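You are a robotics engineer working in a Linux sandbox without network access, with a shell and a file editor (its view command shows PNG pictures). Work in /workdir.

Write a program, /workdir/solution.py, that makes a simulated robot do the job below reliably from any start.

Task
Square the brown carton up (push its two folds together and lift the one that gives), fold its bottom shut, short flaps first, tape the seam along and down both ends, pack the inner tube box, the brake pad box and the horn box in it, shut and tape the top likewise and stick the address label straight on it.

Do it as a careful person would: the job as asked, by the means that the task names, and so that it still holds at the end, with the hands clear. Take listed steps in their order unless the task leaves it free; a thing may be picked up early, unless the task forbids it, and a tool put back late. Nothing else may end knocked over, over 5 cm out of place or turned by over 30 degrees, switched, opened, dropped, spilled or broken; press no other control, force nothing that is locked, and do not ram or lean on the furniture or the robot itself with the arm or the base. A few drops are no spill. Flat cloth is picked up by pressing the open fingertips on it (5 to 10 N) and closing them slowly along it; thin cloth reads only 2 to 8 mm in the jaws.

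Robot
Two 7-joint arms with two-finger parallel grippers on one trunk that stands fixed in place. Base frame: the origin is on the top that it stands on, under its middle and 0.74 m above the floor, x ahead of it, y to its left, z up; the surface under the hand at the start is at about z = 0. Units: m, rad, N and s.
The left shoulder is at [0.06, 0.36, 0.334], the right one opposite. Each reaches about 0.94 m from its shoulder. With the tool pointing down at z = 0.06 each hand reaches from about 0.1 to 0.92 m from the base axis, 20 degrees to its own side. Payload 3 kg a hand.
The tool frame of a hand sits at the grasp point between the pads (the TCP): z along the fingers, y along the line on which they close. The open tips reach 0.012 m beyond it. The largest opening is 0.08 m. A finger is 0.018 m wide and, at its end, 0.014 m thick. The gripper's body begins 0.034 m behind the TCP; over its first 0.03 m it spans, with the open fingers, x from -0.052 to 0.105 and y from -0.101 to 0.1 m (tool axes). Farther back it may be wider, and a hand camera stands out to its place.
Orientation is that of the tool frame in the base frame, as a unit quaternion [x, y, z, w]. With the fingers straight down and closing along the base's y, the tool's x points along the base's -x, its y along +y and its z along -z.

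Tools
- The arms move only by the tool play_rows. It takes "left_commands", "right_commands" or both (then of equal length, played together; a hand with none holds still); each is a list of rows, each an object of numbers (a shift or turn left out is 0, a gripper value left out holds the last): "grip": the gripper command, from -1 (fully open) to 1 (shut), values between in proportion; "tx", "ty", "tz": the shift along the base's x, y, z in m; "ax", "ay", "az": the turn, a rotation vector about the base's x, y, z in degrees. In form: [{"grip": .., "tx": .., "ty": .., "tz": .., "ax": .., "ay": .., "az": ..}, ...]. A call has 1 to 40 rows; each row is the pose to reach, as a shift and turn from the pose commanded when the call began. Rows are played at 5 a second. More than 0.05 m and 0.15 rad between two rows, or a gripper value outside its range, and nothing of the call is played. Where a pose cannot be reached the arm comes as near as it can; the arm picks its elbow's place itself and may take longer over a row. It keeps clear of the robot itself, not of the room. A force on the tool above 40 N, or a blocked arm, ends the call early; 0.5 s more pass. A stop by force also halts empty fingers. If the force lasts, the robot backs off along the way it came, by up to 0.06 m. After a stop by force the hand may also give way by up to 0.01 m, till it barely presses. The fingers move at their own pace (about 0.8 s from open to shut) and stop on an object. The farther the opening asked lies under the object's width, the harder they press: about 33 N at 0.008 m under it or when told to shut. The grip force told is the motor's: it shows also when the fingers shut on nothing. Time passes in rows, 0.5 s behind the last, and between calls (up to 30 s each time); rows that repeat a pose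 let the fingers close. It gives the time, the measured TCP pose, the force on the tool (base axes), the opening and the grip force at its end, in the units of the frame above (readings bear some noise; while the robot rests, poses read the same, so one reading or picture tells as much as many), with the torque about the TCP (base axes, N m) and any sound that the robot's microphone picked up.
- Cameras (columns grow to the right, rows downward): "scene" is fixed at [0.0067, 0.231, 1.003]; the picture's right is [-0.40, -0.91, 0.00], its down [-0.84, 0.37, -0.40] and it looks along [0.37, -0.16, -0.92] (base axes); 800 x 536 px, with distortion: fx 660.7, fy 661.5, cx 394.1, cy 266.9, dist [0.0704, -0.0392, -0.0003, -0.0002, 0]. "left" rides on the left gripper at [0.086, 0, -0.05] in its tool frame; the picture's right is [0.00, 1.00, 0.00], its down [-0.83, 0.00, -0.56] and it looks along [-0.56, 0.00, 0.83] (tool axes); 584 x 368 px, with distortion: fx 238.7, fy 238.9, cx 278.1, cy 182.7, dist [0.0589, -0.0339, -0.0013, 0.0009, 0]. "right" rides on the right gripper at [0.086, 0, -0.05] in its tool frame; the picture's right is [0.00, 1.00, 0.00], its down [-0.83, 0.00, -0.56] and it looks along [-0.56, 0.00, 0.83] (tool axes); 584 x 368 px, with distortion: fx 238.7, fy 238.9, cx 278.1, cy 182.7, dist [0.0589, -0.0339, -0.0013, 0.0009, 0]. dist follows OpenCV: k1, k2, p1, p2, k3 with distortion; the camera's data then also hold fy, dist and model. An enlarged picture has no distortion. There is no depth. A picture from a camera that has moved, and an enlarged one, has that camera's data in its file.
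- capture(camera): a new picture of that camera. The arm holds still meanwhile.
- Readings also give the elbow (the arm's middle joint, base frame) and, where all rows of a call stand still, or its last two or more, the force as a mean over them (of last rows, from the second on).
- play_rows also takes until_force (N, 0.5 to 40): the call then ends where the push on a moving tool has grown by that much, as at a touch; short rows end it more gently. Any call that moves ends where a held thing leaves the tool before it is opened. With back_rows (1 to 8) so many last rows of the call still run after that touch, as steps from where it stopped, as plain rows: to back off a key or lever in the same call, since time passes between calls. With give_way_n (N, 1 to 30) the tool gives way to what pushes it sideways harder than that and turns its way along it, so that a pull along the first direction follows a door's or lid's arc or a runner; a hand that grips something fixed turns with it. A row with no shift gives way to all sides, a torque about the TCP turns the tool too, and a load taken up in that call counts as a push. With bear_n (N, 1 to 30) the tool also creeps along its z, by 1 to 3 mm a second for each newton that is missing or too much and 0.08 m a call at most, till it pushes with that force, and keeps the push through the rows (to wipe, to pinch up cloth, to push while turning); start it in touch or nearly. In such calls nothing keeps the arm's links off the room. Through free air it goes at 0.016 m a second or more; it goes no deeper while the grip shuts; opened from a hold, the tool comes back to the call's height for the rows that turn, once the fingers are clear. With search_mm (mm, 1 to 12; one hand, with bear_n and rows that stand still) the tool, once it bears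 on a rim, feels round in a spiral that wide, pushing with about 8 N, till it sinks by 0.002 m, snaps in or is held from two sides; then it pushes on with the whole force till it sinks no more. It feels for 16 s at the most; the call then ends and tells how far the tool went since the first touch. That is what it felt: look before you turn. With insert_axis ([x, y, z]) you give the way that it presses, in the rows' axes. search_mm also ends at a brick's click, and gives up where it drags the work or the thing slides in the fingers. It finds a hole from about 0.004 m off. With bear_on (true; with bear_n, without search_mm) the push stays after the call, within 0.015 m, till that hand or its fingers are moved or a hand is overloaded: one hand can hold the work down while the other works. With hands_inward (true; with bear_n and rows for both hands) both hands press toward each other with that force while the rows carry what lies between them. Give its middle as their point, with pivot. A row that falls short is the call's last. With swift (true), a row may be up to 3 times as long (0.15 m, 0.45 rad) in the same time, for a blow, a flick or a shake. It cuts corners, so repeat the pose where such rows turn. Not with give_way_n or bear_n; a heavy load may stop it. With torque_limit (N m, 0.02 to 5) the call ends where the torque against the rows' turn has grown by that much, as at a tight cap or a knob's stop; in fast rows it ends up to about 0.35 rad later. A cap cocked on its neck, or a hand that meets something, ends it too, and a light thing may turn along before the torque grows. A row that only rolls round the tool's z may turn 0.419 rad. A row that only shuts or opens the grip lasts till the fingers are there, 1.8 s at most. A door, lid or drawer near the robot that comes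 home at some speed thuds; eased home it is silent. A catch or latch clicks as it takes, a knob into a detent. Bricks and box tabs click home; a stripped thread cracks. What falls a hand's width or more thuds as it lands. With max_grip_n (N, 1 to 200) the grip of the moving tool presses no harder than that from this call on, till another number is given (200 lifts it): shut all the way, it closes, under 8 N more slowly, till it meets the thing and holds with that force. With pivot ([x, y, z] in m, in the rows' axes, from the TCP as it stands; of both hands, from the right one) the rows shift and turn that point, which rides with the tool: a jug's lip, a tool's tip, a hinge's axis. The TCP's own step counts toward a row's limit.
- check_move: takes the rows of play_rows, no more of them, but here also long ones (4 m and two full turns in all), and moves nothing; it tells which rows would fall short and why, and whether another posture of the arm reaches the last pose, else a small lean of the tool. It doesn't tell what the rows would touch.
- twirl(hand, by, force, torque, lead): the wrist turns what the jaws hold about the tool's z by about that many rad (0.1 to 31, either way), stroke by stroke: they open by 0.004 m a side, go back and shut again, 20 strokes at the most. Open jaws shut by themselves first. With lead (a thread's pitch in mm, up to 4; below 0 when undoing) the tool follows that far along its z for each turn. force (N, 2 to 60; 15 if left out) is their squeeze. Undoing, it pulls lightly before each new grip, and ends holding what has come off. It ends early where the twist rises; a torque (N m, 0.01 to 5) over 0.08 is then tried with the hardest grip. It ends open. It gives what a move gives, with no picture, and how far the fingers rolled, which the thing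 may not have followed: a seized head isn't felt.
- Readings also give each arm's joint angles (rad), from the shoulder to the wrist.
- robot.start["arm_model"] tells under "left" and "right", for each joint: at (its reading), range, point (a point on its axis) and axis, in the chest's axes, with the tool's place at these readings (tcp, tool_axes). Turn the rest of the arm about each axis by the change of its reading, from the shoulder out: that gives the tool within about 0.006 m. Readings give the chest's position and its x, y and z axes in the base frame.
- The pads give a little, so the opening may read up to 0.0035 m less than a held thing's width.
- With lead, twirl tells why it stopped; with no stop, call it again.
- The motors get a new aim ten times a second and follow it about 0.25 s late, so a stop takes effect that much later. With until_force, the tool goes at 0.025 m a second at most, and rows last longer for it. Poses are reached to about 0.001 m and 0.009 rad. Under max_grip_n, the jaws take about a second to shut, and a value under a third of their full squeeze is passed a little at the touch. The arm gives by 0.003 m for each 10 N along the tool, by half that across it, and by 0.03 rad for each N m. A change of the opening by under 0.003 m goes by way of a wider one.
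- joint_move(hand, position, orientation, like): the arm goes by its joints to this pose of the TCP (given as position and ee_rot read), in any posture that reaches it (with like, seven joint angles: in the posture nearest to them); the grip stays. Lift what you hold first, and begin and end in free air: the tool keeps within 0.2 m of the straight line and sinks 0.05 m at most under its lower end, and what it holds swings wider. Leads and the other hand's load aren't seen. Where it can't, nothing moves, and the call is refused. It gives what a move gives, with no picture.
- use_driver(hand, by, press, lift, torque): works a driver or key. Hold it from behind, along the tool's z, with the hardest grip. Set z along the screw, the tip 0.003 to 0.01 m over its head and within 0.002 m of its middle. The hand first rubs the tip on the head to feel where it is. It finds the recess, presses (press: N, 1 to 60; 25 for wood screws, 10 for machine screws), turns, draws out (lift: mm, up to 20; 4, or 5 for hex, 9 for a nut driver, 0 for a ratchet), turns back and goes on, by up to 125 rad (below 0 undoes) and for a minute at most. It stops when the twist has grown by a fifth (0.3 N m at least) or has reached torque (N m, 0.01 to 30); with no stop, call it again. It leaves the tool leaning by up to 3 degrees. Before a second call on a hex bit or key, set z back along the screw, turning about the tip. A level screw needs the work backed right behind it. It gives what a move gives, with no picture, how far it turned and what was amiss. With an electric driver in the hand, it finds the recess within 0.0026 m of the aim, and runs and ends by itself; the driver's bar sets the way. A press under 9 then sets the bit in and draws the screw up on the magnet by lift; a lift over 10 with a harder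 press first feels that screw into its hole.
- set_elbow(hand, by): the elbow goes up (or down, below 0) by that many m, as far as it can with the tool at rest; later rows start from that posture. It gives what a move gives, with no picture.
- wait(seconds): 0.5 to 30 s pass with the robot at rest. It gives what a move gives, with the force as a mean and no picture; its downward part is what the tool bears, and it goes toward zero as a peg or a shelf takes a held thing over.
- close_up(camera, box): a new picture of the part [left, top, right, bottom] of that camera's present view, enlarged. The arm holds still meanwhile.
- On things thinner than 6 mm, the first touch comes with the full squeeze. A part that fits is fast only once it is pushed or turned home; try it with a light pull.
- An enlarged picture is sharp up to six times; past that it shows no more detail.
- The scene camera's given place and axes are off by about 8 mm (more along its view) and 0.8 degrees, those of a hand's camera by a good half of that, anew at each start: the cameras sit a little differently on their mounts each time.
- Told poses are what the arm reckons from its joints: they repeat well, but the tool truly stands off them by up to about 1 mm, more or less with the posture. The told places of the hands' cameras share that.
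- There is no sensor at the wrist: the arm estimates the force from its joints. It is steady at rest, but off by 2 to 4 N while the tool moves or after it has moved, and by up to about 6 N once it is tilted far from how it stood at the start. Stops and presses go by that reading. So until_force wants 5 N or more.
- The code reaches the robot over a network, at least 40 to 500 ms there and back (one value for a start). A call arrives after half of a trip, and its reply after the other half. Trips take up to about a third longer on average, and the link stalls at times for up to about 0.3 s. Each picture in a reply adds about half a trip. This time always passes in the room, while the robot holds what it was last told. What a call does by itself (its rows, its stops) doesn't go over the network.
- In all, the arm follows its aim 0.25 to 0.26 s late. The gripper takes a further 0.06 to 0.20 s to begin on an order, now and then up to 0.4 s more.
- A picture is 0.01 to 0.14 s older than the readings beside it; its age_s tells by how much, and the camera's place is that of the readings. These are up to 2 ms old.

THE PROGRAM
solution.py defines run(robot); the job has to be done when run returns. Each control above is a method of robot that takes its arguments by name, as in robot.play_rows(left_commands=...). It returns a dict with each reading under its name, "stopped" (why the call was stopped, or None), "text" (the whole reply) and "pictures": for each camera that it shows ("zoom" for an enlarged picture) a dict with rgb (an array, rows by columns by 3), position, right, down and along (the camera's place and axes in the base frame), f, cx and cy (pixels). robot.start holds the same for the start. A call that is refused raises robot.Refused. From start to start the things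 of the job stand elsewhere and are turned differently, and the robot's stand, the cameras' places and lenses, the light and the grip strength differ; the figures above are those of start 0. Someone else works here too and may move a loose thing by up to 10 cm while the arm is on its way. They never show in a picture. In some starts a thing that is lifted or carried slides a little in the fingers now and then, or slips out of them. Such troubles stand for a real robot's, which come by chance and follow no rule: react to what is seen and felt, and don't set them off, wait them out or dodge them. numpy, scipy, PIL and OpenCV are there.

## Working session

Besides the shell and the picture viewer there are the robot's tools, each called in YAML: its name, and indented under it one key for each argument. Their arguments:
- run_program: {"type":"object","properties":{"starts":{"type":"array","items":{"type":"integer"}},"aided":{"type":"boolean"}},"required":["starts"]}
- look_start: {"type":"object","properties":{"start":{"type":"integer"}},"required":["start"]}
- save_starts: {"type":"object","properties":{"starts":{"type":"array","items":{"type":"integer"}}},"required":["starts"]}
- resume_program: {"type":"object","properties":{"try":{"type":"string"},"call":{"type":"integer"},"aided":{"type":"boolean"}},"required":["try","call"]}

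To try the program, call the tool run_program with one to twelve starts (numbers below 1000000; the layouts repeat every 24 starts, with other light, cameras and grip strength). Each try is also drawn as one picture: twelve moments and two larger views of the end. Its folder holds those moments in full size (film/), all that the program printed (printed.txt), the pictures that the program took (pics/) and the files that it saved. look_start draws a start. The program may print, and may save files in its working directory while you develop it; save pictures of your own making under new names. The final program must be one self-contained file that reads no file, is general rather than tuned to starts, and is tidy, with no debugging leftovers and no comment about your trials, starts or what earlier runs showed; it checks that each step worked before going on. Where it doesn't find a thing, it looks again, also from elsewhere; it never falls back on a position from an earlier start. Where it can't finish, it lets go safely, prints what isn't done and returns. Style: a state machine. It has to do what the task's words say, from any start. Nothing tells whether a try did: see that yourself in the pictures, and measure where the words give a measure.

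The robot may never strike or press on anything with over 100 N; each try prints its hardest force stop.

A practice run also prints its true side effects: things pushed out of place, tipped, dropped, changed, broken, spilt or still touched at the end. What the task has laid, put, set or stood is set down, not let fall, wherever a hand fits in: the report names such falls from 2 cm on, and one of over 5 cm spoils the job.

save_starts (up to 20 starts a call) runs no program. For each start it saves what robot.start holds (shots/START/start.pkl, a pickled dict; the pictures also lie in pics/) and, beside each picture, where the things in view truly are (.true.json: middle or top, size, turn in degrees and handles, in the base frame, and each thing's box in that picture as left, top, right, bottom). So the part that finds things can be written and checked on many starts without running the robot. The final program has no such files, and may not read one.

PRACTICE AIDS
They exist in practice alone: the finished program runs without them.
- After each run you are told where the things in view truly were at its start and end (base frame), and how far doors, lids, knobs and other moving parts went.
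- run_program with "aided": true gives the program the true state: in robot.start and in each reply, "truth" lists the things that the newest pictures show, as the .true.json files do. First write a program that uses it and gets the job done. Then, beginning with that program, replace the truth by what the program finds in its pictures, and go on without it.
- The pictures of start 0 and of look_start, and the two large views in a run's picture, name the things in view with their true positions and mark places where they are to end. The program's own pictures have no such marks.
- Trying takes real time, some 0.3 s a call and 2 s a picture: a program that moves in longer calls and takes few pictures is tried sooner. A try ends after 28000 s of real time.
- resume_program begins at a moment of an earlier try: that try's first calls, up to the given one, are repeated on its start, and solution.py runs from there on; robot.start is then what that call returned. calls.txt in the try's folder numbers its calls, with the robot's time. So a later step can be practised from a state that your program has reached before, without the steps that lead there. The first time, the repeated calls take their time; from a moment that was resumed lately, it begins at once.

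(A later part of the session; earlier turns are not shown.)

```bash
cd /workdir; cat src/plans.py
```

```text
def leaning(tip, out, tilt, camera=1):
    """Shut fingers that lean toward out, their inner edge at tip; the camera is on the outer side or (-1) the inner."""
    R = lean(out, tilt, camera * out)
    return Pose(tip - R @ vec(-0.009 * camera, 0, 0.012), R, SHUT)


def touch(point, normal, R, grip=SHUT):
    """Fingers with axes R that touch a face, the middle of their tips over point."""
    return Pose(point + normal * (np.abs(normal @ R) @ (0.009, 0.014, 0)) - 0.012 * R[:, 2], R, grip)


def raised(pose, height):
    return pose.moved(height * Z, pose.grip)


def drag_plans(start, goal, points, grip, leans=(0, 20)):
    """Fingertips press on a thing, at one of these points of its own, and slide it; a lean below 0 lowers the camera."""
    stages, plans = [Pose(start.p, start.R).toward(Pose(goal.p, goal.R), t) for t in (0, 0.5, 1)], []
    for point, tilt, way in itertools.product(points, leans, range(0, 360, 45)):
        press = touch(point, Z, lean(heading(way), tilt, -heading(way)), grip)
        poses = [press.on(stage.p, stage.R) for stage in stages]
        plans += [{hand: [raised(poses[0], 0.07), raised(poses[0], 0.012)] + poses + [raised(poses[-1], 0.07)]}
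                  for hand in HANDS]
    return plans


def square_plan(carton, shift, across):
    """The fingers push the folds together and the right one lifts its fold, on to where the carton will stay square."""
    along = carton.along
    fold = carton.p * (1, 1, 0) - (0.115 + 0.08 * math.cos(rad(carton.corner))) * along + across * carton.across

    def stage(corner, press, over=0.0):
        c, s = math.cos(rad(corner)), math.sin(rad(corner))
        foot = fold + shift * (1 - max(c, 0)) * along
        height = np.interp(corner, (12, 20, 40, 50, 60, 70), (0.0035, 0.005, 0.0053, 0.0075, 0.01, 0.016))
        wall = max(0, height - 0.006) * c / s - CARD * s * (corner > 45)
        return (leaning(foot + (press + wall) * along + height * Z, -along, np.interp(corner, (40, 75), (8, 32))),
                leaning(foot + (0.23 + 0.16 * c - press) * along + (0.003 + over + 0.16 * s) * Z, along, 8, -1))

    start = max(FLAT, carton.corner)
    rising = [stage(start, -0.01)] + [stage(a, np.interp(a, (12, 35), (0.007, 0.002)))
                                      for a in (start, 6, 12, 20, 30, 40, 50, 60, 70, 80, 90, 96) if a >= start]
    left, right = map(list, zip(*rising))
    left += [left[-1].moved(-0.01 * along), left[-1].moved(0.14 * (Z - along))]
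    right += [stage(100, 0, -0.001)[1]] * 2 + [stage(a, 0, (a - 110) * 1e-4)[1] for a in (110, 120, 128, 133.5)]
    right += [stage(a, -0.003, 0.008)[1] for a in (125, 110, 95, 80)]
    return {"left": [raised(left[0], 0.1), raised(left[0], 0.02)] + left,
            "right": [raised(right[0], 0.1), raised(right[0], 0.02)] + right + [right[-1].moved(0.04 * (along + Z))]}


def square_plans(carton):
    """Each with its cost and with how far the carton goes to the right meanwhile."""
    return [(cost, shift, square_plan(carton, shift, x - carton.p[0])) for shift in (0, 0.06, 0.12)
            for x, cost in ((0.365, 0), (0.35, 0.03), (0.336, 0.12)) if abs(x - carton.p[0]) < 0.038]


def overfolded(carton, shift):
    return Carton(carton.p + (shift - 0.08 * math.cos(rad(carton.corner)) - 0.056) * carton.along, carton.R, 134)


def clamp_plan(stages, turned, point, up, tilt):
    """Both hands clamp the end walls and take the carton through stages, themselves turning as the stages in turned."""
    start, goal, plan = stages[0], stages[-1], {}
    point = point + X * point[2] / math.tan(rad(start.corner))
    for hand, out in zip(HANDS, (-X, X)):
        R = tool(-out * math.sin(rad(tilt)) - up * math.cos(rad(tilt)), out)
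        poses = [Pose(stage.at(*point + (HALF[0] - 0.003) * out) - like.R @ R @ vec(-0.009, 0, 0.012), like.R @ R, SHUT)
                 for stage, like in zip(stages, turned)]
        first, last = poses[0].moved(start.R @ out * 0.02, SHUT), poses[-1].moved(goal.R @ out * 0.015, SHUT)
        plan[hand] = [raised(first, 0.06), first] + poses + [last, raised(last, 0.06)]
    return plan


def shift_plans(start, goal, awkward=False):
    """The hands lean far enough to stay clear of upright flaps, or else meet no more than the short ones.

    From an awkward place they may take hold in more ways, and need not be square to the walls.
    """
    stages = start.between(goal, 3)
    holds = itertools.product((42, 30), (0.05, 0.025, 0, -0.03), (30, 50, 10, -15)) if awkward \
        else ((42, 0.05, 30), (42, 0.05, 50), (42, 0.03, 10), (30, 0.02, 10))
    return [clamp_plan(stages, turned, np.round(start.R[2] + start.R[0]) * (0, 0.022, across),
                       start.R.T @ turn(-start.along, rad(away)) @ Z, tilt)
            for tilt, across, away in holds for turned in (stages, stages[2:] * 3)[:1 + awkward]]


def turn_plans(start, goal, leans):
    """A quarter turn: the hands turn only a part of the way, and the carton rolls through the rest between them."""
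    back = -unit(goal.R @ start.R[2] * (1, 1, 0))
    landing = [goal.rolled(back, angle) for angle in (25, 17, 8, 0)]
    air = [start] + start.between(landing[0], 5, 0.015)
    return [clamp_plan(air + landing, air + landing[:1] * 4, np.round(start.R[2] + goal.R[2]) * (0, height, 0.05),
                       start.R.T @ turn(-start.along, rad(away)) @ Z, tilt)
            for away in leans for tilt in (20, 25, 18) for height in (0.025, 0.015)]


def tip_plans(start, goal):
    """One hand takes the upper long flap of the lying carton between its fingers and tips the carton upright."""
    point = vec(0, HINGE["long"][1] + FLAP - 0.018, HINGE["long"][0])
    rolling = [start.rolled(-start.R[:, 1], angle) for angle in np.linspace(0, 45, 5)]
    plans = []
    for hand, camera in itertools.product(HANDS[::-1], (1, -1)):
        R = tool(-Y, camera * X)
        first = Pose(start.at(*point), rolling[-1].R @ R, gap(0.06))
        near = first.moved(0.04 * start.R[:, 1], first.grip)
        poses = [raised(near, 0.05), near, first]
        poses += [Pose(stage.at(*point), first.R, gap(0.01 + 0.036 * math.sin(rad(45 - 11.25 * k))))
                  for k, stage in enumerate(rolling)]
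        poses += [Pose(stage.at(*point), stage.R @ R, SHUT) for stage in rolling[-1].between(goal, 5, 0.001)]
        plans.append({hand: poses + [poses[-1].moved(0, gap(0.03)), poses[-1].moved(0.07 * Z, gap(0.03))]})
    return plans


def on_flap(hinge, out, angle, reach, R, face=1):
    """Fingers on a flap's outer face (or -1, its inner one), reach from the hinge, with the flap folded in by angle."""
    c, s = math.cos(rad(angle)), math.sin(rad(angle))
    normal, way = face * (out * c + Z * s), Z * c - out * s
    if normal @ R[:, 2] > 0:
        side = face * unit(np.cross(R[:, 2], np.cross(Z, out)))
        return touch(hinge + FLAP * way + (FLAP - reach) * R[:, 2] + CARD / 2 * side, side, R)
    return touch(hinge + reach * way + CARD / 2 * normal, normal, R)


def spread_plans(carton, kind, till):
    """Both hands bend a pair of flaps outward."""
    u, v = carton.along, carton.across
    if kind == "short":
        ways = [[(out, lean(unit(tilt * out + away * v), math.hypot(tilt, away), out), 0) for out in (-u, u)]
                for tilt, away in ((15, 0), (15, 10), (10, 20))]
    else:
        ways = [[(-v, lean(-v, tilt, -v), along * u), (v, lean(v, 25, v), along * u)][::order]
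                for order, along, tilt in itertools.product((1, -1), (0, 0.025, -0.025), (12, 5))]
    first, plans = max(carton.pair(kind).max(), 0) + 10, []
    for way in ways:
        arcs = [[on_flap(carton.hinge(kind, out) + shift, out, a, 0.06, R, -1)
                 for a in (first, 0, -20, -40, -60, -80, -95, -till)] for out, R, shift in way]
        plans.append({hand: [raised(arc[0], 0.06)] + arc + [arc[-3], arc[-4], raised(arc[-5], 0.05)]
                      for hand, arc in zip(HANDS, arcs)})
    return plans


def short_plans(carton, till):
    """Both hands fold the short flaps in, and on past level so that they stay down."""
    first = min(carton.pair("short").min(), 0) - 6
    angles = [first] + [a for a in (-45, -30, -15, 0, 20, 40, 60, 75, 90, 105, 115) if a > first + 5] + [till]
    plans = []
    for ends in itertools.product(((15, 0), (0, 15), (10, 25)), ((15, 0), (15, 6), (10, 10))):
        plan = {}
        for hand, out in zip(HANDS, (-carton.along, carton.along)):
            arc = []
            for a in angles:
                tilt, away = (np.interp(a, (-60, 0), pair) for pair in zip(*ends))
                R = tool(-Z - math.tan(rad(tilt)) * out - math.tan(rad(away)) * carton.across, out)
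                arc.append(on_flap(carton.hinge("short", out), out, a, np.interp(a, (-20, 20, 90), (0.06, 0.054, 0.036)), R))
            entry = arc[0].moved(0.01 * out, SHUT)
            plan[hand] = [raised(entry, 0.07), entry] + arc + [arc[-4], raised(arc[-4], 0.13)]
        plans.append(plan)
    return plans


def long_arc(carton, out, along, back, tilts, camera):
    """The way of fingers that close a long flap, leaning more and more toward back."""
    hinge = carton.hinge("long", out) + along * carton.along
    arc = [on_flap(hinge, out, a, np.interp(a, (0, 60), (0.066, 0.054)),
                   lean(back, np.interp(a, (-20, 70), tilts), camera * back))
           for a in (-80, -45, -25, 0, 20, 40, 60, 75, 88)]
    arc[0] = arc[0].moved(0.008 * out + 0.012 * Z, SHUT)
    return [raised(arc[0], 0.06)] + arc


def far_plans(carton):
    """The right hand closes the far long flap; the left one holds both short flaps down, unless a long one does that."""
    v = carton.across
    press = Pose(carton.top(0, -0.055, -0.005), lean(-v, 10, -v), OPEN)
    left = [raised(press, height) for height in (0.1, 0, 0, 0, 0, 0, 0, 0.01, 0.01, 0.02, 0.02, 0.11)]
    plans = []
    for tilt, aside, along in itertools.product((10, -4), (25, 50), (-0.06, -0.04)):
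        far = long_arc(carton, v, along, turn(Z, rad(aside)) @ v, (tilt, 50), 1)
        plans.append({"left": left} if carton.pair("long").max() < 20 else {})
        plans[-1]["right"] = far[:1] + far[:-1] + [raised(far[-1], -0.012)] * 2
    return plans


# The left arm's posture as it holds the long flaps shut.
HOLDING = vec(-0.77, -0.15, 2.05, 2.39, -0.59, 0.92, -0.92)


def near_plans(carton):
    """The left hand closes the near long flap and then holds both, a finger on each."""
    v = carton.across
    plans = []
    for (aside, along), tilts in itertools.product(((30, 0.055), (40, 0.064), (50, 0.055), (50, 0.07)),
                                                   ((-15, 35), (-15, 25), (-4, 25))):
        near = long_arc(carton, -v, along, turn(Z, rad(aside)) @ -v, tilts, -1)
        plans.append({"left": near + [near[-1].moved(d, OPEN) for d in (0, 0.033 * v, 0.033 * v - 0.0075 * Z)]})
    return plans


# The hand on the gun's handle, and balls (x, y, radius) that cover the gun, in the gun's frame.
GRIP = Pose((-0.187, 0.0335, 0.002), lean(X, 12, -X))
GUN_BALLS = [(0, 0, 0.03), (-0.04, 0.025, 0.035), (-0.103, 0.06, 0.06), (-0.22, 0.0335, 0.022), (-0.25, 0.0335, 0.022),
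             (-0.28, 0.0335, 0.022)]
# The roller's way, in legs: along the seam, over the carton's top, and the handle's angle to the way of travel.
TAPING = {"come": [(-0.161, 0.06, 95), (-0.151, -0.047, 95)],
          "stick": [(-0.125, -0.047, 95)],
          "climb": [(-0.123, -0.047, 95), (-0.123, -0.008, 95)],
          "round": [(-0.133, 0.002, 95), (-0.127, 0.018, 95), (-0.107, 0.018, 92)],
          "press": [(-0.107, 0.007, 92)],
          "start": [(-0.08, 0.007, 92)],
          "cross": [(-0.04, 0.007, 88), (0, 0.007, 80), (0.04, 0.007, 68), (0.08, 0.007, 55), (0.105, 0.007, 44)],
          "descend": [(0.119, 0.008, 38), (0.13, 0.008, 34), (0.137, 0.002, 30), (0.137, -0.012, 28),
                      (0.125, -0.012, 28), (0.125, -0.044, 28)],
          "cut": [(0.127, -0.044, 48), (0.13, -0.044, 56)],
          "leave": [(0.16, -0.044, 56), (0.18, 0.03, 56)]}


def gun_load(grip=GRIP):
    return [(*grip.R.T @ (vec(x, y, 0) - grip.p), radius) for x, y, radius in GUN_BALLS]


def gun_pose(carton, grip, along, over, angle):
    handle = carton.along * math.cos(rad(angle)) + Z * math.sin(rad(angle))
    R = np.column_stack([-handle, np.cross(handle, carton.across), carton.across])
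    return grip.on(carton.top(along, 0, over), R)


def tape_legs(carton, grip=GRIP):
    return {leg: [gun_pose(carton, grip, *stage) for stage in stages] for leg, stages in TAPING.items()}


def tape_path(carton, grip=GRIP):
    return sum(tape_legs(carton, grip).values(), [])


def gun_path(gun):
    """From over the gun, down onto its handle, and up with it."""
    grasp = GRIP.on(gun.p, gun.R)
    return [grasp.moved(-0.07 * grasp.R[:, 2], OPEN), grasp.moved(0, OPEN), grasp.moved(0.03 * Z),
            grasp.moved(0.1 * Z + 0.04 * X), grasp.moved(0.16 * Z + 0.05 * X)]


def gun_down_plans(hand, places):
    return [{hand: [pose.moved(0) for pose in gun_path(place)[::-1]]} for place in places]


# How each box goes in: along and across the seam, its roll, the hand's pitch, and the height of its middle.
PACKING = {"inner tube box": (-0.06, 0.007, -25, 18, 0.047), "brake pad box": (0.005, 0.005, 2, 15, 0.032),
           "horn box": (0.058, -0.009, 17, 6, 0.045)}
BOX_LOAD = [(x, 0, 0.022, 0.036) for x in (-0.025, 0.025)]


def box_grasp(thing, yaw, pitch, roll=0):
    """The hand on a box, turned by yaw from its length, leaning by pitch with the camera up and by roll to the side."""
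    x = turn(Z, rad(yaw)) @ thing.R[:, 0]
    depth = 0.003 + 0.0005 * abs(roll)
    return Pose(thing.p + Z * (thing.p[2] - depth), turn(x, rad(roll)) @ lean(-x, pitch, x), OPEN)


def lifted(hand, grasp):
    """Up from a grasp, and a little away from the arm's base where that is near."""
    out = (grasp.p - SHOULDER[hand]) * (1, 1, 0)
    return [raised(grasp, 0.05), grasp.moved(0.1 * Z + unit(out) * np.clip(0.3 - np.linalg.norm(out), 0, 0.05), grasp.grip)]


def pick_plans(thing, grasps, hands=HANDS):
    """Plans to pick a box up, from both ends, for each grasp (yaw, pitch, roll)."""
    poses = [box_grasp(thing, yaw + end, pitch, roll) for yaw, pitch, roll in grasps for end in (0, 180)]
    return [{hand: lifted(hand, pose)[::-1] + [pose]} for pose in poses for hand in hands]


def any_grasps(thing):
    """The grasps by which a box can be carried, the squarest first."""
    grasps = list(itertools.product((0, 20, -20), (0, 20, -20, 40, -40), (0, 12, -12)))
    if thing.block().size[0] < 0.072:
        grasps += [(90, pitch, 0) for pitch in (0, 20, -20, 40, -40)]
    return sorted(grasps, key=lambda g: min(abs(g[0]), 30) + abs(g[1]) / 3 + 2 * abs(g[2]))


def pack_plans(carton, name, box, hand):
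    along, across, roll, pitch, height = PACKING[name]
    rolled = turn(-carton.across, rad(roll))
    plans = []
    for x in (carton.across, -carton.across):
        middle = carton.p * (1, 1, 0) + along * carton.along + across * x + (height + box.p[2] - BOXES[name].p[2]) * Z
        pose = Pose(middle + rolled @ Z * (box.p[2] - 0.003), rolled @ lean(-x, pitch, x))
        plans.append({hand: [raised(pose, 0.17), raised(pose, 0.05), pose]})
    return plans


def scoop_plans(label, hand, face):
    """The lower finger lifts the label's free end into line with the fingers, and they close on it.

    face is 1 if the label's printed face is to be toward the tool's y, else -1.
    """
    way, plans = label.R[:, 1], []
    end = label.at(0, -0.057, 0)
    for slope in map(rad, (60, 55, 65, 70)):
        down, over = way * math.cos(slope) - Z * math.sin(slope), way * math.sin(slope) + Z * math.cos(slope)
        R = tool(down, face * np.cross(over, down))
        stages = [(end - 0.012 * way - 0.004 * Z, 0.06), (end - 0.003 * way - 0.004 * Z, 0.06)]
        stages += [(end + 0.038 * (way * (1 - math.cos(a)) + Z * math.sin(a)), width)
                   for a, width in zip(np.linspace(0, slope, 5), (0.06, 0.06, 0.05, 0.02, 0))]
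        poses = [Pose(point + 0.002 * down + width / 2 * over, R, gap(width)) for point, width in stages]
        plans.append({hand: [raised(poses[0], 0.05)] + poses + [raised(poses[-1], 0.03), raised(poses[-1], 0.11)]})
    return plans


def lay_plans(carton, hand, face):
    """The hand lays the label down from its far end on, and lets go once the other one presses that end."""
    u, slope, plans = carton.along * np.sign(SHOULDER[hand][1]), rad(55), []
    down, over = u * math.cos(slope) - Z * math.sin(slope), u * math.sin(slope) + Z * math.cos(slope)
    for across, tilt, side in itertools.product((0.04, -0.04), (20, 35), (1, -1)):
        end = carton.top(0, across) + 0.065 * u
        tips = [end - 0.1 * down + height * Z for height in (0.06, 0.02, 0)]
        tips += [end - (0.1 - bent + bent * math.sin(slope) / slope) * u + bent * (1 - math.cos(slope)) / slope * Z
                 for bent in (0.1, 0.045)]
        laying = [Pose(tip - 0.012 * down, tool(down, face * np.cross(over, down))) for tip in tips]
        laying += [laying[-1]] * 2 + [laying[-1].moved(d, gap(0.02)) for d in (
            0.01 * over, 0.01 * over - 0.015 * u, 0.01 * over - 0.04 * u + 0.01 * Z, 0.06 * Z - 0.05 * u)]
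        press = touch(end - 0.02 * u, Z, lean(u, tilt, side * u))
        away = press.moved(0.09 * Z + 0.05 * u, SHUT)
        ways = {hand: laying, other(hand): [away] * 5 + [raised(press, 0.02)] + [raised(press, -0.003)] * 5 + [away]}
        plans.append({h: ways[h] for h in HANDS})
    return plans


def press_plans(label):
    """Two fingertips press the label down, from one end to the other."""
    plans = []
    for hand, tilt, camera in itertools.product(HANDS[::-1], (0, 15), (1, -1)):
        way = label.R[:, 1] * np.sign(label.R[1, 1] * SHOULDER[hand][1])
        presses = [touch(label.p + along * way, Z, lean(way, tilt, camera * way), gap(0.034))
                   for along in np.linspace(0.046, -0.046, 5) * -np.sign(way[1])]
        plans.append({hand: [raised(presses[0], 0.06)] + [raised(press, height) for press in presses
                                                          for height in (0.008, -0.003, -0.003, 0.008)]
                      + [raised(presses[-1], 0.06)]})
    return plans
```

```bash
cd /workdir; sed -n 283,342p src/job.py; cat src/core.py
```

```text
        self.lost = []
        self.stuck = None

    def survey(self):
        self.blocks = {"leaflet": solid((0.53, -0.4, 0), (0.75, 0.3, 0.27)), "things": solid((0, -0.6, 0), (0.65, 0.8, 0.1))}
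        self.go(**{h: self.aim[h].moved(max(0.01, 0.38 - self.aim[h].p[2]) * Z, OPEN) for h in HANDS})
        self.survey_table()
        self.gun_home = self.things["gun"]
        return "make_room"

    def squaring_places(self):
        """Places for the flat carton, the cheapest first, each with a plan, the points to be clear and what is on them."""
        carton, movable = self.carton, {"gun": 0.5, **dict.fromkeys(BOXES, 0.12)}
        places = [carton.resting((x, y, 0), LYING) for x in (0.33, 0.315, 0.345, 0.3)
                  for y in np.arange(-0.18, 0.17, 0.015)]
        places += [carton] * bool(0.3 < carton.p[0] < 0.37 and abs(carton.yaw + math.pi / 2) < 0.12)
        crowding = {name for name in movable if room_to(self.things[name].blocks(name).values(), WORK_ZONE) < 0.004}
        crowding |= {name for name in BOXES if not self.packable(name, self.things[name], 0.006)}
        crowding |= set() if self.gun_in_reach(self.things["gun"], 0.009) else {"gun"}
        found = []
        for place in places:
            dragged = [stage.points() for stage in carton.between(place, 3)[1:] if place is not carton]
            for cost, shift, plan in square_plans(place):
                points = np.concatenate([hand_points({h: path[2:-2:2] for h, path in plan.items()}),
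                                         overfolded(place, shift).points()] + dragged)
                blocking = crowding | {name for name, thing in self.things.items()
                                       if name != "carton" and room_to(thing.blocks(name).values(), points) < 0.007}
                if all(name in movable for name in blocking):
                    cost += sum(movable[name] for name in blocking) + 0.5 * abs(place.p[1] + 0.08 - shift)
                    cost += (place is not carton) * (0.1 + 0.5 * np.linalg.norm(place.p - carton.p))
                    found.append((cost + abs(place.p[0] - 0.335), place, plan, points, sorted(blocking)))
        return [entry[1:] for entry in sorted(found, key=lambda entry: entry[0])]

    def make_room(self):
        """Move what is in the way, and bring the flat carton to where both folds can be reached."""
        if self.carton.corner > 10:
            return "square"
        for place, plan, points, blocking in self.squaring_places():
            gone = {key: None for name in blocking + ["carton"] for key in self.things[name].blocks(name)}
            keep_clear = np.concatenate([points, WORK_ZONE])
            if self.choose([plan], instead=gone)[0] > 0.008 and ("gun" not in blocking or any(self.gun_places(keep_clear))):
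                break
        else:
            raise Trouble("there is no room to square the carton up")
        boxes = [name for name in blocking if name in BOXES]
        if boxes:
            self.move_box(boxes, keep_clear)
        elif blocking:
            self.park_gun(keep_clear)
        elif place is not self.carton:
            spots = [vec(along, across, 0.0058 - place.p[2]) for along in (0, 0.07, -0.07) for across in (0, 0.07)]
            self.follow(self.begin_on_carton(drag_plans(self.carton, place, spots, OPEN), tries=200), *DRAGGING)
            if np.linalg.norm(self.expect(place, self.carton).p - place.p) > 0.015:
                raise Trouble("the flat carton did not follow the fingers")
            return "square"
        return "make_room" if blocking else "square"

    def square(self):
        carton = self.carton
        others = [block for name, block in self.blocks.items() if name != "carton"]
import collections
import contextlib
import copy
import itertools
import math

import cv2
import numpy as np
from scipy.ndimage import map_coordinates
from scipy.spatial.transform import Rotation as Rot

X, Y, Z = np.eye(3)
HANDS = ("left", "right")
OPEN, SHUT = -1.0, 1.0
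rad = math.radians


def vec(*a):
    return np.array(a, float)


def unit(v):
    v = np.asarray(v, float)
    return v / np.linalg.norm(v)


def turn(axis, angle):
    return Rot.from_rotvec(unit(axis) * angle).as_matrix()


def rotvec(R):
    return Rot.from_matrix(R).as_rotvec()


def tool(z, x):
    """Tool axes with the fingers along z and the camera's side toward x."""
    z = unit(z)
    x = unit(np.asarray(x, float) - z * np.dot(x, z))
    return np.column_stack([x, np.cross(z, x), z])


def lean(side, tilt, x):
    """Axes of a tool that points down and leans by tilt degrees toward side."""
    return tool(-Z * math.cos(rad(tilt)) - side * math.sin(rad(tilt)), x)


def heading(degrees):
    return vec(math.cos(rad(degrees)), math.sin(rad(degrees)), 0)


def gap(width):
    """The gripper command for this opening."""
    return float(np.clip(1 - width / 0.04, -1, 1))


class Pose:
    def __init__(self, p, R, grip=None):
        self.p, self.R, self.grip = np.array(p, float), np.array(R, float), grip

    def moved(self, d, grip=None):
        return Pose(self.p + d, self.R, grip)

    def on(self, p, R):
        """This pose, given in the frame (p, R), in the base frame."""
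        return Pose(p + R @ self.p, R @ self.R, self.grip)

    def toward(self, other, t):
        R = Rot.from_rotvec(rotvec(other.R @ self.R.T) * t).as_matrix() @ self.R
        return Pose(self.p + (other.p - self.p) * t, R, other.grip)


CAM_AT = vec(0.086, 0, -0.05)
CAM_AXES = Rot.from_matrix(np.array([[0, 1, 0], [-0.827, 0, -0.5622], [-0.5622, 0, 0.827]]).T).as_matrix()


def view_pose(target, side, tilt, distance, high=0):
    """The tool pose from which the hand's camera sees target, high degrees above the picture's middle.

    The camera stands off the vertical through target by tilt degrees toward side.
    """
    along, right = lean(side, tilt + high, side)[:, 2], np.cross(side, Z)
    R = np.column_stack([right, np.cross(along, right), along]) @ CAM_AXES.T
    return Pose(target - distance * lean(side, tilt, side)[:, 2] - R @ CAM_AT, R)


class Arms:
    """Both arms, commanded by poses in the base frame."""

    def __init__(self, robot):
        self.robot = robot
        self.reply = robot.start
        self.heard = ""
        self.aim = {h: self.pose(h) for h in HANDS}

    def pose(self, hand):
        return Pose(self.reply[hand + "_position"], Rot.from_quat(self.reply[hand + "_ee_rot"]).as_matrix())

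    def force(self, hand):
        return np.array(self.reply[hand + "_wrist_force"])

    def width(self, hand):
        return self.reply[hand + "_width"]

    def joints(self, hand):
        return np.array(self.reply[hand + "_joint angles"])

    def sync(self, *hands):
        for h in hands or HANDS:
            self.aim[h] = self.pose(h)

    def rows(self, hand, poses):
        start, out = self.aim[hand], []
        for q in poses:
            row = dict(zip(("tx", "ty", "tz"), map(float, q.p - start.p)))
            row.update(zip(("ax", "ay", "az"), map(float, np.degrees(rotvec(q.R @ start.R.T)))))
            if q.grip is not None:
                row["grip"] = float(q.grip)
            out.append(row)
        return out

    def play(self, paths, **options):
        """Play one pose a row; gives why it stopped, or None."""
        count = len(next(iter(paths.values())))
        for i in range(0, count, 40):
            args = {h + "_commands": self.rows(h, p[i:i + 40]) for h, p in paths.items()}
            self.reply = self.robot.play_rows(**args, **options)
            self.heard += str(self.reply.get("heard", ""))
            if self.reply["stopped"]:
                self.sync()
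                return self.reply["stopped"]
            short = [key for key in self.reply if "out of reach" in key]
            if short:
                self.sync(*paths)
                return short[0]
            for h, p in paths.items():
                self.aim[h] = p[i:i + 40][-1]
        return None

    def move(self, step=0.04, spin=0.13, hold=0, left=None, right=None, **options):
        """Go through waypoints on straight lines, both hands in step."""
        ways = {h: w if isinstance(w, list) else [w] for h, w in (("left", left), ("right", right)) if w is not None}
        paths = dense({h: [self.aim[h]] + w for h, w in ways.items()}, step, spin)
        paths = {h: p[1:] + p[-1:] * hold for h, p in paths.items()}
        return self.play(paths, **options)

    def grip(self, hand, value, **options):
        return self.play({hand: [self.aim[hand].moved(0, value)]}, **options)

    def wait(self, seconds):
        self.reply = self.robot.wait(seconds=seconds)

    def swing(self, hand, pose, like=None):
        args = dict(hand=hand, position=pose.p.tolist(), orientation=Rot.from_matrix(pose.R).as_quat().tolist())
        if like is not None:
            args["like"] = [float(a) for a in like]
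        self.reply = self.robot.joint_move(**args)
        self.aim[hand] = self.pose(hand) if self.reply["stopped"] else Pose(pose.p, pose.R)
        return self.reply["stopped"]
```

```bash
cd /workdir; cat src/nav.py src/look.py
```

```text
class Trouble(Exception):
    """A step did not work."""


def other(hand):
    return HANDS[hand == "left"]


def swept(hand, track, load=()):
    centres, radii, _ = balls(hand, track, load)
    return centres.reshape(-1, 3), np.tile(radii, len(track))


def nearest(postures, chains):
    return np.linalg.norm(postures[:, None] - np.array([chain[-1] for chain in chains]), axis=-1).argmin(1)


class Mover(Arms):
    """Arms that know the room: they choose postures and swing between them without touching anything."""

    def __init__(self, robot):
        super().__init__(robot)
        self.blocks = {}
        self.load = {h: [] for h in HANDS}
        self.busy = set()
        self.random = np.random.default_rng(0)

    def others(self, hand):
        h = other(hand)
        return balls(h, self.joints(h), self.load[h] + FINGER_BALLS)[:2]

    def free_room(self, hand, q):
        """The room (..., kinds) that postures leave in free air, fingers and load included.

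        The last kind keeps the hand above the things, where its way's ends allow that.
        """
        load = self.load[hand] + FINGER_BALLS
        c, r, k = balls(hand, q, load)
        room = clearances(hand, q, self.blocks, self.others(hand), load, free=True)
        room["joints"], room["self"] = room["joints"] + 0.02, room["self"] + 0.01
        low = c[..., 2] - r
        return np.stack([*room.values(), low[..., k > 0].min(-1), 0.1 * low[..., k > 4].min(-1)], -1)

    def fit(self, hand, path, blocks, others, until, later):
        """Some unlike ways (steps, n, 7) for an arm to follow a tool path, and the room that each leaves."""
        q = postures(hand, path[0], 0.06)
        q = q[least(clearances(hand, q, blocks, others, self.load[hand])) > -0.02] if len(q) else q
        if not len(q):
            return None, np.full(1, -1.0)
        track = follow(hand, q, path)
        room = clearances(hand, track, blocks, others, self.load[hand])
        if others is not None:
            room["other arm"][until:] = 1
        if later:
            room["later"] = np.tile(clearances(hand, track[-1], {}, later)["other arm"], (len(path), 1))
        strides = np.array([max(0.2, stride(a, b)) for a, b in zip(path[:1] + path, path)])
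        room["pace"] = 0.08 * (0.75 - np.abs(np.diff(track, axis=0, prepend=track[:1])).max(-1) / strides[:, None])
        room = least(room).min(0)
        keep = []
        for i in np.argsort(-room):
            if len(keep) < 12 and all(np.abs(q[i] - q[k]).max() > 0.12 for k in keep):
                keep.append(i)
        return track[:, keep], room[keep]

    def choose(self, options, touching=(), instead=None, enough=0.025, tries=12, shared=None, later=None,
               idle=PARKED):
        """The best of several plans, each a tool path for one hand or both; earlier plans win a tie.

        Gives the room that it leaves, the plan and the postures along it. The fingers may touch the
        things named in touching, and instead replaces blocks (None: leaves one out). A busy arm stays
        where it is, with shared for only so many waypoints; an idle one is taken to be in the posture idle.
        later gives, for a hand, the balls of the other arm's next work, which it has to end clear of.
        """
        blocks = {name: block for name, block in {**self.blocks, **(instead or {})}.items() if block is not None}
        ranked = [(min([3 * min(hand_room(w, blocks, touching).values()) for w in dense(plan).values()]
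                       + [1.5 * hands_apart(plan)]), plan) for plan in options]
        ranked.sort(key=lambda entry: -min(entry[0], enough))
        best = (-1.0, None, None)
        for limit, plan in ranked[:tries]:
            if min(limit, enough) <= best[0]:
                break
            tracks, room, cost = {}, np.full((1, 1), limit), 0
            for hand, path in dense(plan).items():
                others = None if other(hand) in plan else self.others(hand) if other(hand) in self.busy \
                    else balls(other(hand), idle, FINGER_BALLS)[:2]
                until = len(dense({hand: plan[hand][:shared]})[hand])
                tracks[hand], margin = self.fit(hand, path, blocks, others, until, (later or {}).get(hand))
                shape = (-1, 1) if hand == "left" else (1, -1)
                room = np.minimum(room, margin.reshape(shape))
                if room.max() <= best[0]:
                    break
                cost = cost + np.linalg.norm(tracks[hand][0] - self.joints(hand), axis=1).reshape(shape)
            else:
                if len(plan) > 1:
                    apart = arms_apart(tracks["left"][:, :, None], tracks["right"][:, None], self.load)
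                    room = np.minimum(room, apart.min(0))
                pick = np.unravel_index((np.minimum(room, enough) + 0.2 * room - 0.0008 * cost).argmax(), room.shape)
                if room[pick] > best[0]:
                    best = (min(room[pick], enough), plan, {h: t[:, pick[HANDS.index(h)]] for h, t in tracks.items()})
        return best

    def line_free(self, hand, a, b, need):
        """Whether straight joint paths from a to b (both (..., 7)) leave the room needed."""
        t = np.linspace(0, 1, 25).reshape((-1,) + (1,) * max(np.ndim(a), np.ndim(b)))
        q = a + (b - a) * t
        tcp = links(q)[-1][0]
        stray = np.linalg.norm(tcp - tcp[0] - (tcp[-1] - tcp[0]) * t, axis=-1).max(0) > 0.19
        sinks = tcp[..., 2].min(0) < np.minimum(tcp[0, ..., 2], tcp[-1, ..., 2]) - 0.045
        return ~stray & ~sinks & (self.free_room(hand, q) >= need).all((0, -1))

    def route(self, hand, goal, wish):
        """Postures to swing through, the goal last: two trees of straight legs grow till they meet."""
        start = self.joints(hand)
        need = np.minimum(wish, self.free_room(hand, np.array([start, goal])).min(0) - 0.003)
        if self.line_free(hand, start, goal, need):
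            return [goal]
        trees = [[[start]], [[goal]]]
        for i in range(80):
            grown, facing = trees[i % 2], trees[1 - i % 2]
            need = np.minimum(need, wish + 0.005 - i / 4000)
            aims = start + (goal - start) * self.random.uniform(0, 1, (40, 1))
            aims = np.clip(aims + self.random.normal(0, 0.5 + i / 80, (40, 7)), JOINT_LO + 0.1, JOINT_HI - 0.1)
            stems = [grown[k] for k in nearest(aims, grown)]
            roots = np.array([chain[-1] for chain in stems])
            tips = roots + (aims - roots) * self.random.uniform(0.1, 0.7, (40, 1))
            good = self.line_free(hand, roots, tips, need) & (self.free_room(hand, tips) > need + 0.005).all(-1)
            new = [stems[k] + [tips[k]] for k in np.flatnonzero(good)]
            if not new:
                continue
            grown += new
            mates = [facing[k] for k in nearest(tips[good], facing)]
            met = self.line_free(hand, tips[good], np.array([chain[-1] for chain in mates]), need)
            found = [self.shorten(hand, (new[k] + mates[k][::-1])[::-1 if i % 2 else 1], need)
                     for k in np.flatnonzero(met)[:5]]
            if found:
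                return min(found, key=lambda c: np.linalg.norm(np.diff(c, axis=0), axis=1).sum() + len(c))[1:]
        return None

    def shorten(self, hand, chain, need):
        out, i = [chain[0]], 0
        while i < len(chain) - 1:
            free = self.line_free(hand, chain[i], np.array(chain[i + 1:]), need)
            i += 1 + max(np.flatnonzero(free), default=0)
            out.append(chain[i])
        return out

    def stands(self, hand, q):
        """Whether the arm is in this posture; the robot may take another one for the same pose."""
        return np.linalg.norm(balls(hand, q)[0] - balls(hand, self.joints(hand))[0], axis=1).max() < 0.035

    def sweep(self, hand, pose, goal):
        """One straight swing of the joints, in halves where the robot refuses the whole; gives whether it got there."""
        try:
            self.check(self.swing(hand, pose, goal))
            return self.stands(hand, goal)
        except self.robot.Refused:
            if np.abs(goal - self.joints(hand)).max() < 0.5:
                raise
            half = (goal + self.joints(hand)) / 2
            return self.sweep(hand, forward(hand, half), half) and self.sweep(hand, pose, goal)

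    def travel(self, hand, pose, goal):
        """Swing through free air to a pose, in the posture goal."""
        if np.abs(goal - self.joints(hand)).max() < 0.25 and np.linalg.norm(pose.p - self.aim[hand].p) < 0.03:
            return self.go(**{hand: pose.moved(0)})
        for wish in (0.028, 0.04, 0.05, 0.025):
            chain = self.route(hand, goal, wish)
            try:
                if chain:
                    all(self.sweep(hand, pose if q is chain[-1] else forward(hand, q), q) for q in chain)
                    if stride(self.aim[hand], pose) < 0.01:
                        return
                    continue
            except self.robot.Refused:
                self.sync(hand)
            if other(hand) not in self.busy and not self.parked(other(hand)):
                self.busy.add(hand)
                try:
                    self.park(other(hand))
                finally:
                    self.busy.discard(hand)
            else:
                self.move(**{hand: self.aim[hand].moved(0.03 * Z)})
        raise Trouble("the %s arm finds no way" % hand)

    def check(self, stop):
        if stop:
            raise Trouble(stop)

    def go(self, **how):
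        """A move that has to reach its end."""
        self.check(self.move(**how))

    def parked(self, hand):
        return np.abs(self.joints(hand) - PARKED).max() < 0.2

    def park(self, hand):
        if not self.parked(hand):
            self.travel(hand, forward(hand, PARKED), PARKED)

    def enter(self, plan, tracks):
        """Bring the hands to the start of a plan, the one first that has more room there."""
        room = {h: ball_gap(*balls(h, t[::3], self.load[h])[:2], *self.others(h)) for h, t in tracks.items()}
        order = sorted(plan, key=lambda h: -room[h][0])
        first = order[0]
        if other(first) not in self.busy and (room[first][0] if len(plan) > 1 else room[first].min()) < 0.05:
            self.park(other(first))
        self.travel(first, plan[first][0], tracks[first][0])
        if len(plan) > 1:
            self.busy.add(first)
            try:
                self.travel(order[1], plan[order[1]][0], tracks[order[1]][0])
            finally:
                self.busy.discard(first)
        if any(path[0].grip is not None for path in plan.values()):
            self.play({h: [self.aim[h].moved(0, path[0].grip)] for h, path in plan.items()})

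    def playable(self, plan, count=None):
        """Whether the robot itself expects to get through a plan's first waypoints from where it stands."""
        count = count or max(map(len, plan.values()))
        rows = {h + "_commands": self.rows(h, (path + path[-1:] * count)[:count]) for h, path in plan.items()}
        return not any("fall short" in key for key in self.robot.check_move(**rows))

    def approach(self, options, need=0.0, **limits):
        """Go to the start of the best plan, in postures that can follow it; gives that plan."""
        for _ in range(4):
            room, plan, tracks = self.choose(options, **limits)
            if room < need:
                break
            self.enter(plan, tracks)
            sure = room > 0.014 and all(self.stands(h, track[0]) for h, track in tracks.items())
            if sure or self.playable(plan, limits.get("shared")):
                return plan
            options = [option for option in options if option is not plan]
        raise Trouble("it is out of reach")


# The views of the whole table: the hand, the point looked at, the side that the camera stands on and its tilt.
SURVEY = [("right", (0.33, -0.38), 180, -5), ("right", (0.28, -0.2), 0, 27), ("right", (0.32, -0.05), -90, 25),
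          ("right", (0.34, -0.05), 180, 15), ("left", (0.33, 0.45), 180, -5), ("left", (0.28, 0.3), 0, 27),
          ("left", (0.32, 0.1), 90, 25), ("left", (0.34, 0.05), 180, 15)]
SECOND_SURVEY = [("right", (0.35, -0.5), 90, 20), ("right", (0.25, -0.15), -45, 30), ("right", (0.25, 0.15), -30, 25),
                 ("left", (0.3, 0.58), -90, 15), ("left", (0.15, 0.35), 30, 35), ("left", (0.42, 0.3), 90, 20)]
# Where each thing is searched for: its model, the region's middle and reach, and the turns that it may have.
SEARCH = {"carton": (Carton(0 * Z, LYING, FLAT), (0.3, 0), (0.2, 0.35), range(-45, 46, 5)),
          "gun": (GUN, (0.47, -0.35), (0.25, 0.35), range(-90, 91, 5)),
          "leaflet": (LEAFLET.placed(0 * Z, LYING), (0.61, 0), (0.09, 0.3), range(-20, 21, 4)),
          "label": (LABEL.placed(LABEL.p, LYING), (0.42, 0.33), (0.18, 0.3), range(-50, 51, 5)),
          **{name: (model, (0.27, 0.25), (0.3, 0.5), range(0, 180, 10)) for name, model in BOXES.items()}}
FOUND = 0.4


def apart(one, two):
    return np.linalg.norm(one.p - two.p) + 0.08 * np.linalg.norm(rotvec(one.R @ two.R.T))


def settle_flaps(views, carton):
    """The carton with each upper flap at the angle that the views bear out, however far from the expected one."""
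    for step in np.eye(8)[4:]:
        options = [carton.varied(step * (angle - step[4:] @ carton.flaps[carton.end])) for angle in range(-90, 91, 15)]
        best = max(options, key=lambda option: cover(views, option))
        if cover(views, best) > cover(views, carton) + 12:
            carton = max(fit(views, [best])[0], carton, key=lambda c: c.match - 0.02 * (c is carton))
    return carton


class Looker(Mover):
    """Arms that find the things with their hand cameras and keep track of them."""

    def __init__(self, robot):
        super().__init__(robot)
        self.cameras = {h: Camera() for h in HANDS}
        self.things, self.doubted, self.views = {}, {}, []
        self.ends = [0.0, 0.0]

    @property
    def carton(self):
        return self.things["carton"]

    def note(self, name, thing):
        self.things[name] = thing
        self.blocks.update(thing.blocks(name))

    def forget(self, name):
        """The thing no longer stands in the way."""
        for key in self.things[name].blocks(name):
            self.blocks.pop(key, None)

    def picture(self, hand):
        self.wait(0.5)
        hiding = [POLE]
        for h in HANDS:
            centres, radii, link = balls(h, self.joints(h), self.load[h])
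            hiding.append(np.column_stack([centres, 1.1 * radii])[(link < 5) | (link == 7) | (h != hand)])
            pose, half = self.pose(h), self.width(h) / 2
            hiding.append([(*(pose.p + pose.R @ vec(0, side * (half + y), z)), radius) for side in (1, -1)
                           for y, z, radius in ((0.007, 0.002, 0.02), (0.016, -0.016, 0.02), (0.024, -0.032, 0.023))])
        hiding = np.concatenate(hiding)
        return View(self.robot.capture(camera=hand)["pictures"][hand], self.cameras[hand], hiding[:, :3], hiding[:, 3])

    def handle_width(self, hand):
        """How wide the held gun's handle looks right under the camera; it grows as the gun's head sinks."""
        view, pose = self.picture(hand), self.pose(hand)
        grid = np.stack(np.meshgrid(np.arange(-0.268, -0.24, 0.002), GRIP.p[1] + np.arange(-0.05, 0.05, 1e-4), 0.015), -1)
        pixels = view.project(pose.p + (grid[:, :, 0] - GRIP.p) @ GRIP.R @ pose.R.T)[0]
        red = view.read(view.colour("red"), pixels) > 0.5
        return 1e-4 * np.median(red[500:].cumprod(0).sum(0) + red[499::-1].cumprod(0).sum(0))

    def view(self, hand, target, side, tilt, distance, high=8):
        """A picture of target, as a list; it is empty if the hand can get to no place near that side."""
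        options = [{hand: [view_pose(target, heading(side + d), k * tilt, far * distance, high)]}
                   for k, far in ((1, 1), (0.5, 1.2)) for d in (0, 20, -20, 45, -45, 75, -75)]
        room, plan, tracks = self.choose(options, tries=len(options))
        if room < 0.01:
            return []
        self.enter(plan, tracks)
        return [self.picture(hand)]

    def tour(self, stops):
        return [view for hand, xy, side, tilt in stops if hand not in self.busy
                for view in self.view(hand, vec(*xy, 0), side, tilt, 0.45, 0)]

    def seek(self, views, name, thing, reach, turns):
        """The thing's best place in the views, within reach of where it is given."""
        rival = {"brake pad box": "gun", "label": "leaflet"}.get(name)
        avoid = self.things[rival].blocks(rival).values() if rival in self.things else ()
        return search(views, thing, reach, turns, avoid)

    def seek_anywhere(self, views, name, model):
        _, middle, reach, turns = SEARCH[name]
        return self.seek(views, name, model.placed((*middle, model.p[2]), model.R), reach, turns)

    def survey_table(self):
        """Find all the things, and learn the cameras' colours and mounts from the same pictures."""
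        views, self.things = [], {}
        for stops in (SURVEY, SECOND_SURVEY):
            views += self.tour(stops)
            for camera in self.cameras.values():
                learn_table([view for view in views if view.camera is camera])
            for name, (model, *_) in SEARCH.items():
                self.things[name] = self.seek_anywhere(views, name, model)
            found = fit(views, list(self.things.values()), list(self.cameras.values()), (12, 8, 8, 5, 5, 3, 2, 2))
            missing = [name for name, thing in zip(SEARCH, found) if thing.match < (0.2 if name == "leaflet" else FOUND)]
            if not missing:
                self.blocks = {}
                for name, thing in zip(SEARCH, found):
                    self.note(name, thing)
                return self.measure_table(views)
        raise Trouble("not found: " + ", ".join(missing))

    def views_of(self, name, hands):
        thing = self.things[name]
        target, distance = (thing.p + 0.03 * Z, 0.38) if name == "carton" else (thing.block().p, 0.3)
        stops = [(h, side * np.sign(SHOULDER[h][1])) for side in (60, -20, -100, 150) for h in hands]
        stops += [(h, side) for side in (0, 90, -90) for h in HANDS if h not in hands and h not in self.busy]
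        views = (view for hand, side in stops for view in self.view(hand, target, side, 28, distance))
        return list(itertools.islice(views, 2))

    def find(self, name, hands=HANDS, others=()):
        """Look at a thing where it should be, or may be like one of the others; failing that, all over the table."""
        thing = self.things[name]
        views = self.views_of(name, hands)
        turns = range(0, 180, 10) if name in BOXES else range(-40, 41, 5)
        fits = [fit(views, [guess])[0] for guess in (thing, *others)]
        if views and max(found.match for found in fits) < 0.85:
            fits += [fit(views, [self.seek(views, name, guess, (0.11, 0.11), turns)])[0] for guess in (thing, *others)]
        best = max(fits, key=lambda found: found.match - 0.04 * (found is not fits[0]))
        for stops in (SURVEY, SECOND_SURVEY):
            if best.match < FOUND:
                views += self.tour(stops)
                best = max((fit(views, [self.seek_anywhere(views, name, guess)])[0] for guess in (thing, *others)),
                           key=lambda t: t.match)
        if best.match < FOUND:
            raise Trouble("the %s is not to be seen" % name)
        if name == "carton" and best.standing:
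            best = settle_flaps(views, best)
        self.note(name, best)
        self.views = views
        return best

    def taped(self, hand):
        """Whether tape, which is warmer in colour than card, covers this hand's half of the seam and the end below it."""
        carton, end = self.carton, -np.sign(SHOULDER[hand][1])
        seam = [carton.top(end * along) for along in np.linspace(0, 0.11, 8)]
        wall = [carton.top(end * HALF[0], 0, -down) for down in np.linspace(0.012, 0.032, 5)]
        for tilt in (45, 30):
            views = self.view(hand, carton.top(0.06 * end), -90 * end, tilt, 0.32)
            warmth = [share(views, "warmth", np.array(seam + wall) + across * carton.across)[0]
                      for across in (-0.055, 0.055, -0.004, 0.004)]
            covered = np.minimum(*warmth[2:]) > np.mean(warmth[:2], 0) + 0.08
            if views and min(covered[:8].mean(), covered[8:].mean()) > 0.7:
                return True
        return False

    def in_carton(self, name):
        """Whether the last views show this box's colour inside the carton."""
        carton = self.carton
        inside = np.array([carton.top(along, across, -0.055) for along in np.arange(-0.1, 0.101, 0.005)
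                           for across in np.arange(-0.07, 0.071, 0.005)])
        return max(share([view], BOXES[name].colour, inside)[0].sum() for view in self.views) > 10

    def find_stuck(self, guess):
        """The label on the carton's top."""
        views = self.views_of("carton", HANDS)
        label = fit(views, [search(views, guess, (0.05, 0.05), range(-30, 31, 3))])[0]
        if label.match < FOUND:
            raise Trouble("the label is not on the carton")
        return label

    def confirm(self, name, hands):
        """Make sure, from where these hands are now, that nobody has moved the thing.

        A doubt is dropped if the thing, looked for anew because of it, was found in the same place.
        """
        thing, views = self.things[name], [self.picture(hand) for hand in hands]
        now = fit(views, [thing], spans=(24, 12, 8, 5, 3))[0]
        inner = np.array([thing.at(*part.mean(0) + 0.6 * (corner - part.mean(0))) for part in thing.parts for corner in part])
        filled, count = share(views, thing.edge, inner)
        moved = apart(now, thing) > 0.008 if now.match > FOUND else (filled * count).sum() < 0.6 * count.sum()
        if moved and (name not in self.doubted or apart(thing, self.doubted[name]) > 0.006):
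            self.doubted[name] = thing
            raise Trouble("the %s seems to have moved" % name)

    def measure_table(self, views):
        """Find the table's two ends: where, beyond the outermost things, its colour ends."""
        ys = np.concatenate([thing.corners()[:, 1] for thing in self.things.values()])
        for k, (first, step) in enumerate(((ys.min(), -0.01), (ys.max(), 0.01))):
            outward = first + step * np.arange(40)
            taken, count = share(views, "not table", np.stack(np.meshgrid(np.arange(0.15, 0.5, 0.01), outward, 0), -1)[:, :, 0])
            bare = ((taken < 0.3) & (count > 0)).mean(1)
            self.ends[k] = outward[np.cumsum(bare - 0.45).argmax()]

    def on_table(self, points):
        return self.ends[0] + 0.035 < points[:, 1].min() and points[:, 1].max() < self.ends[1] - 0.025
```

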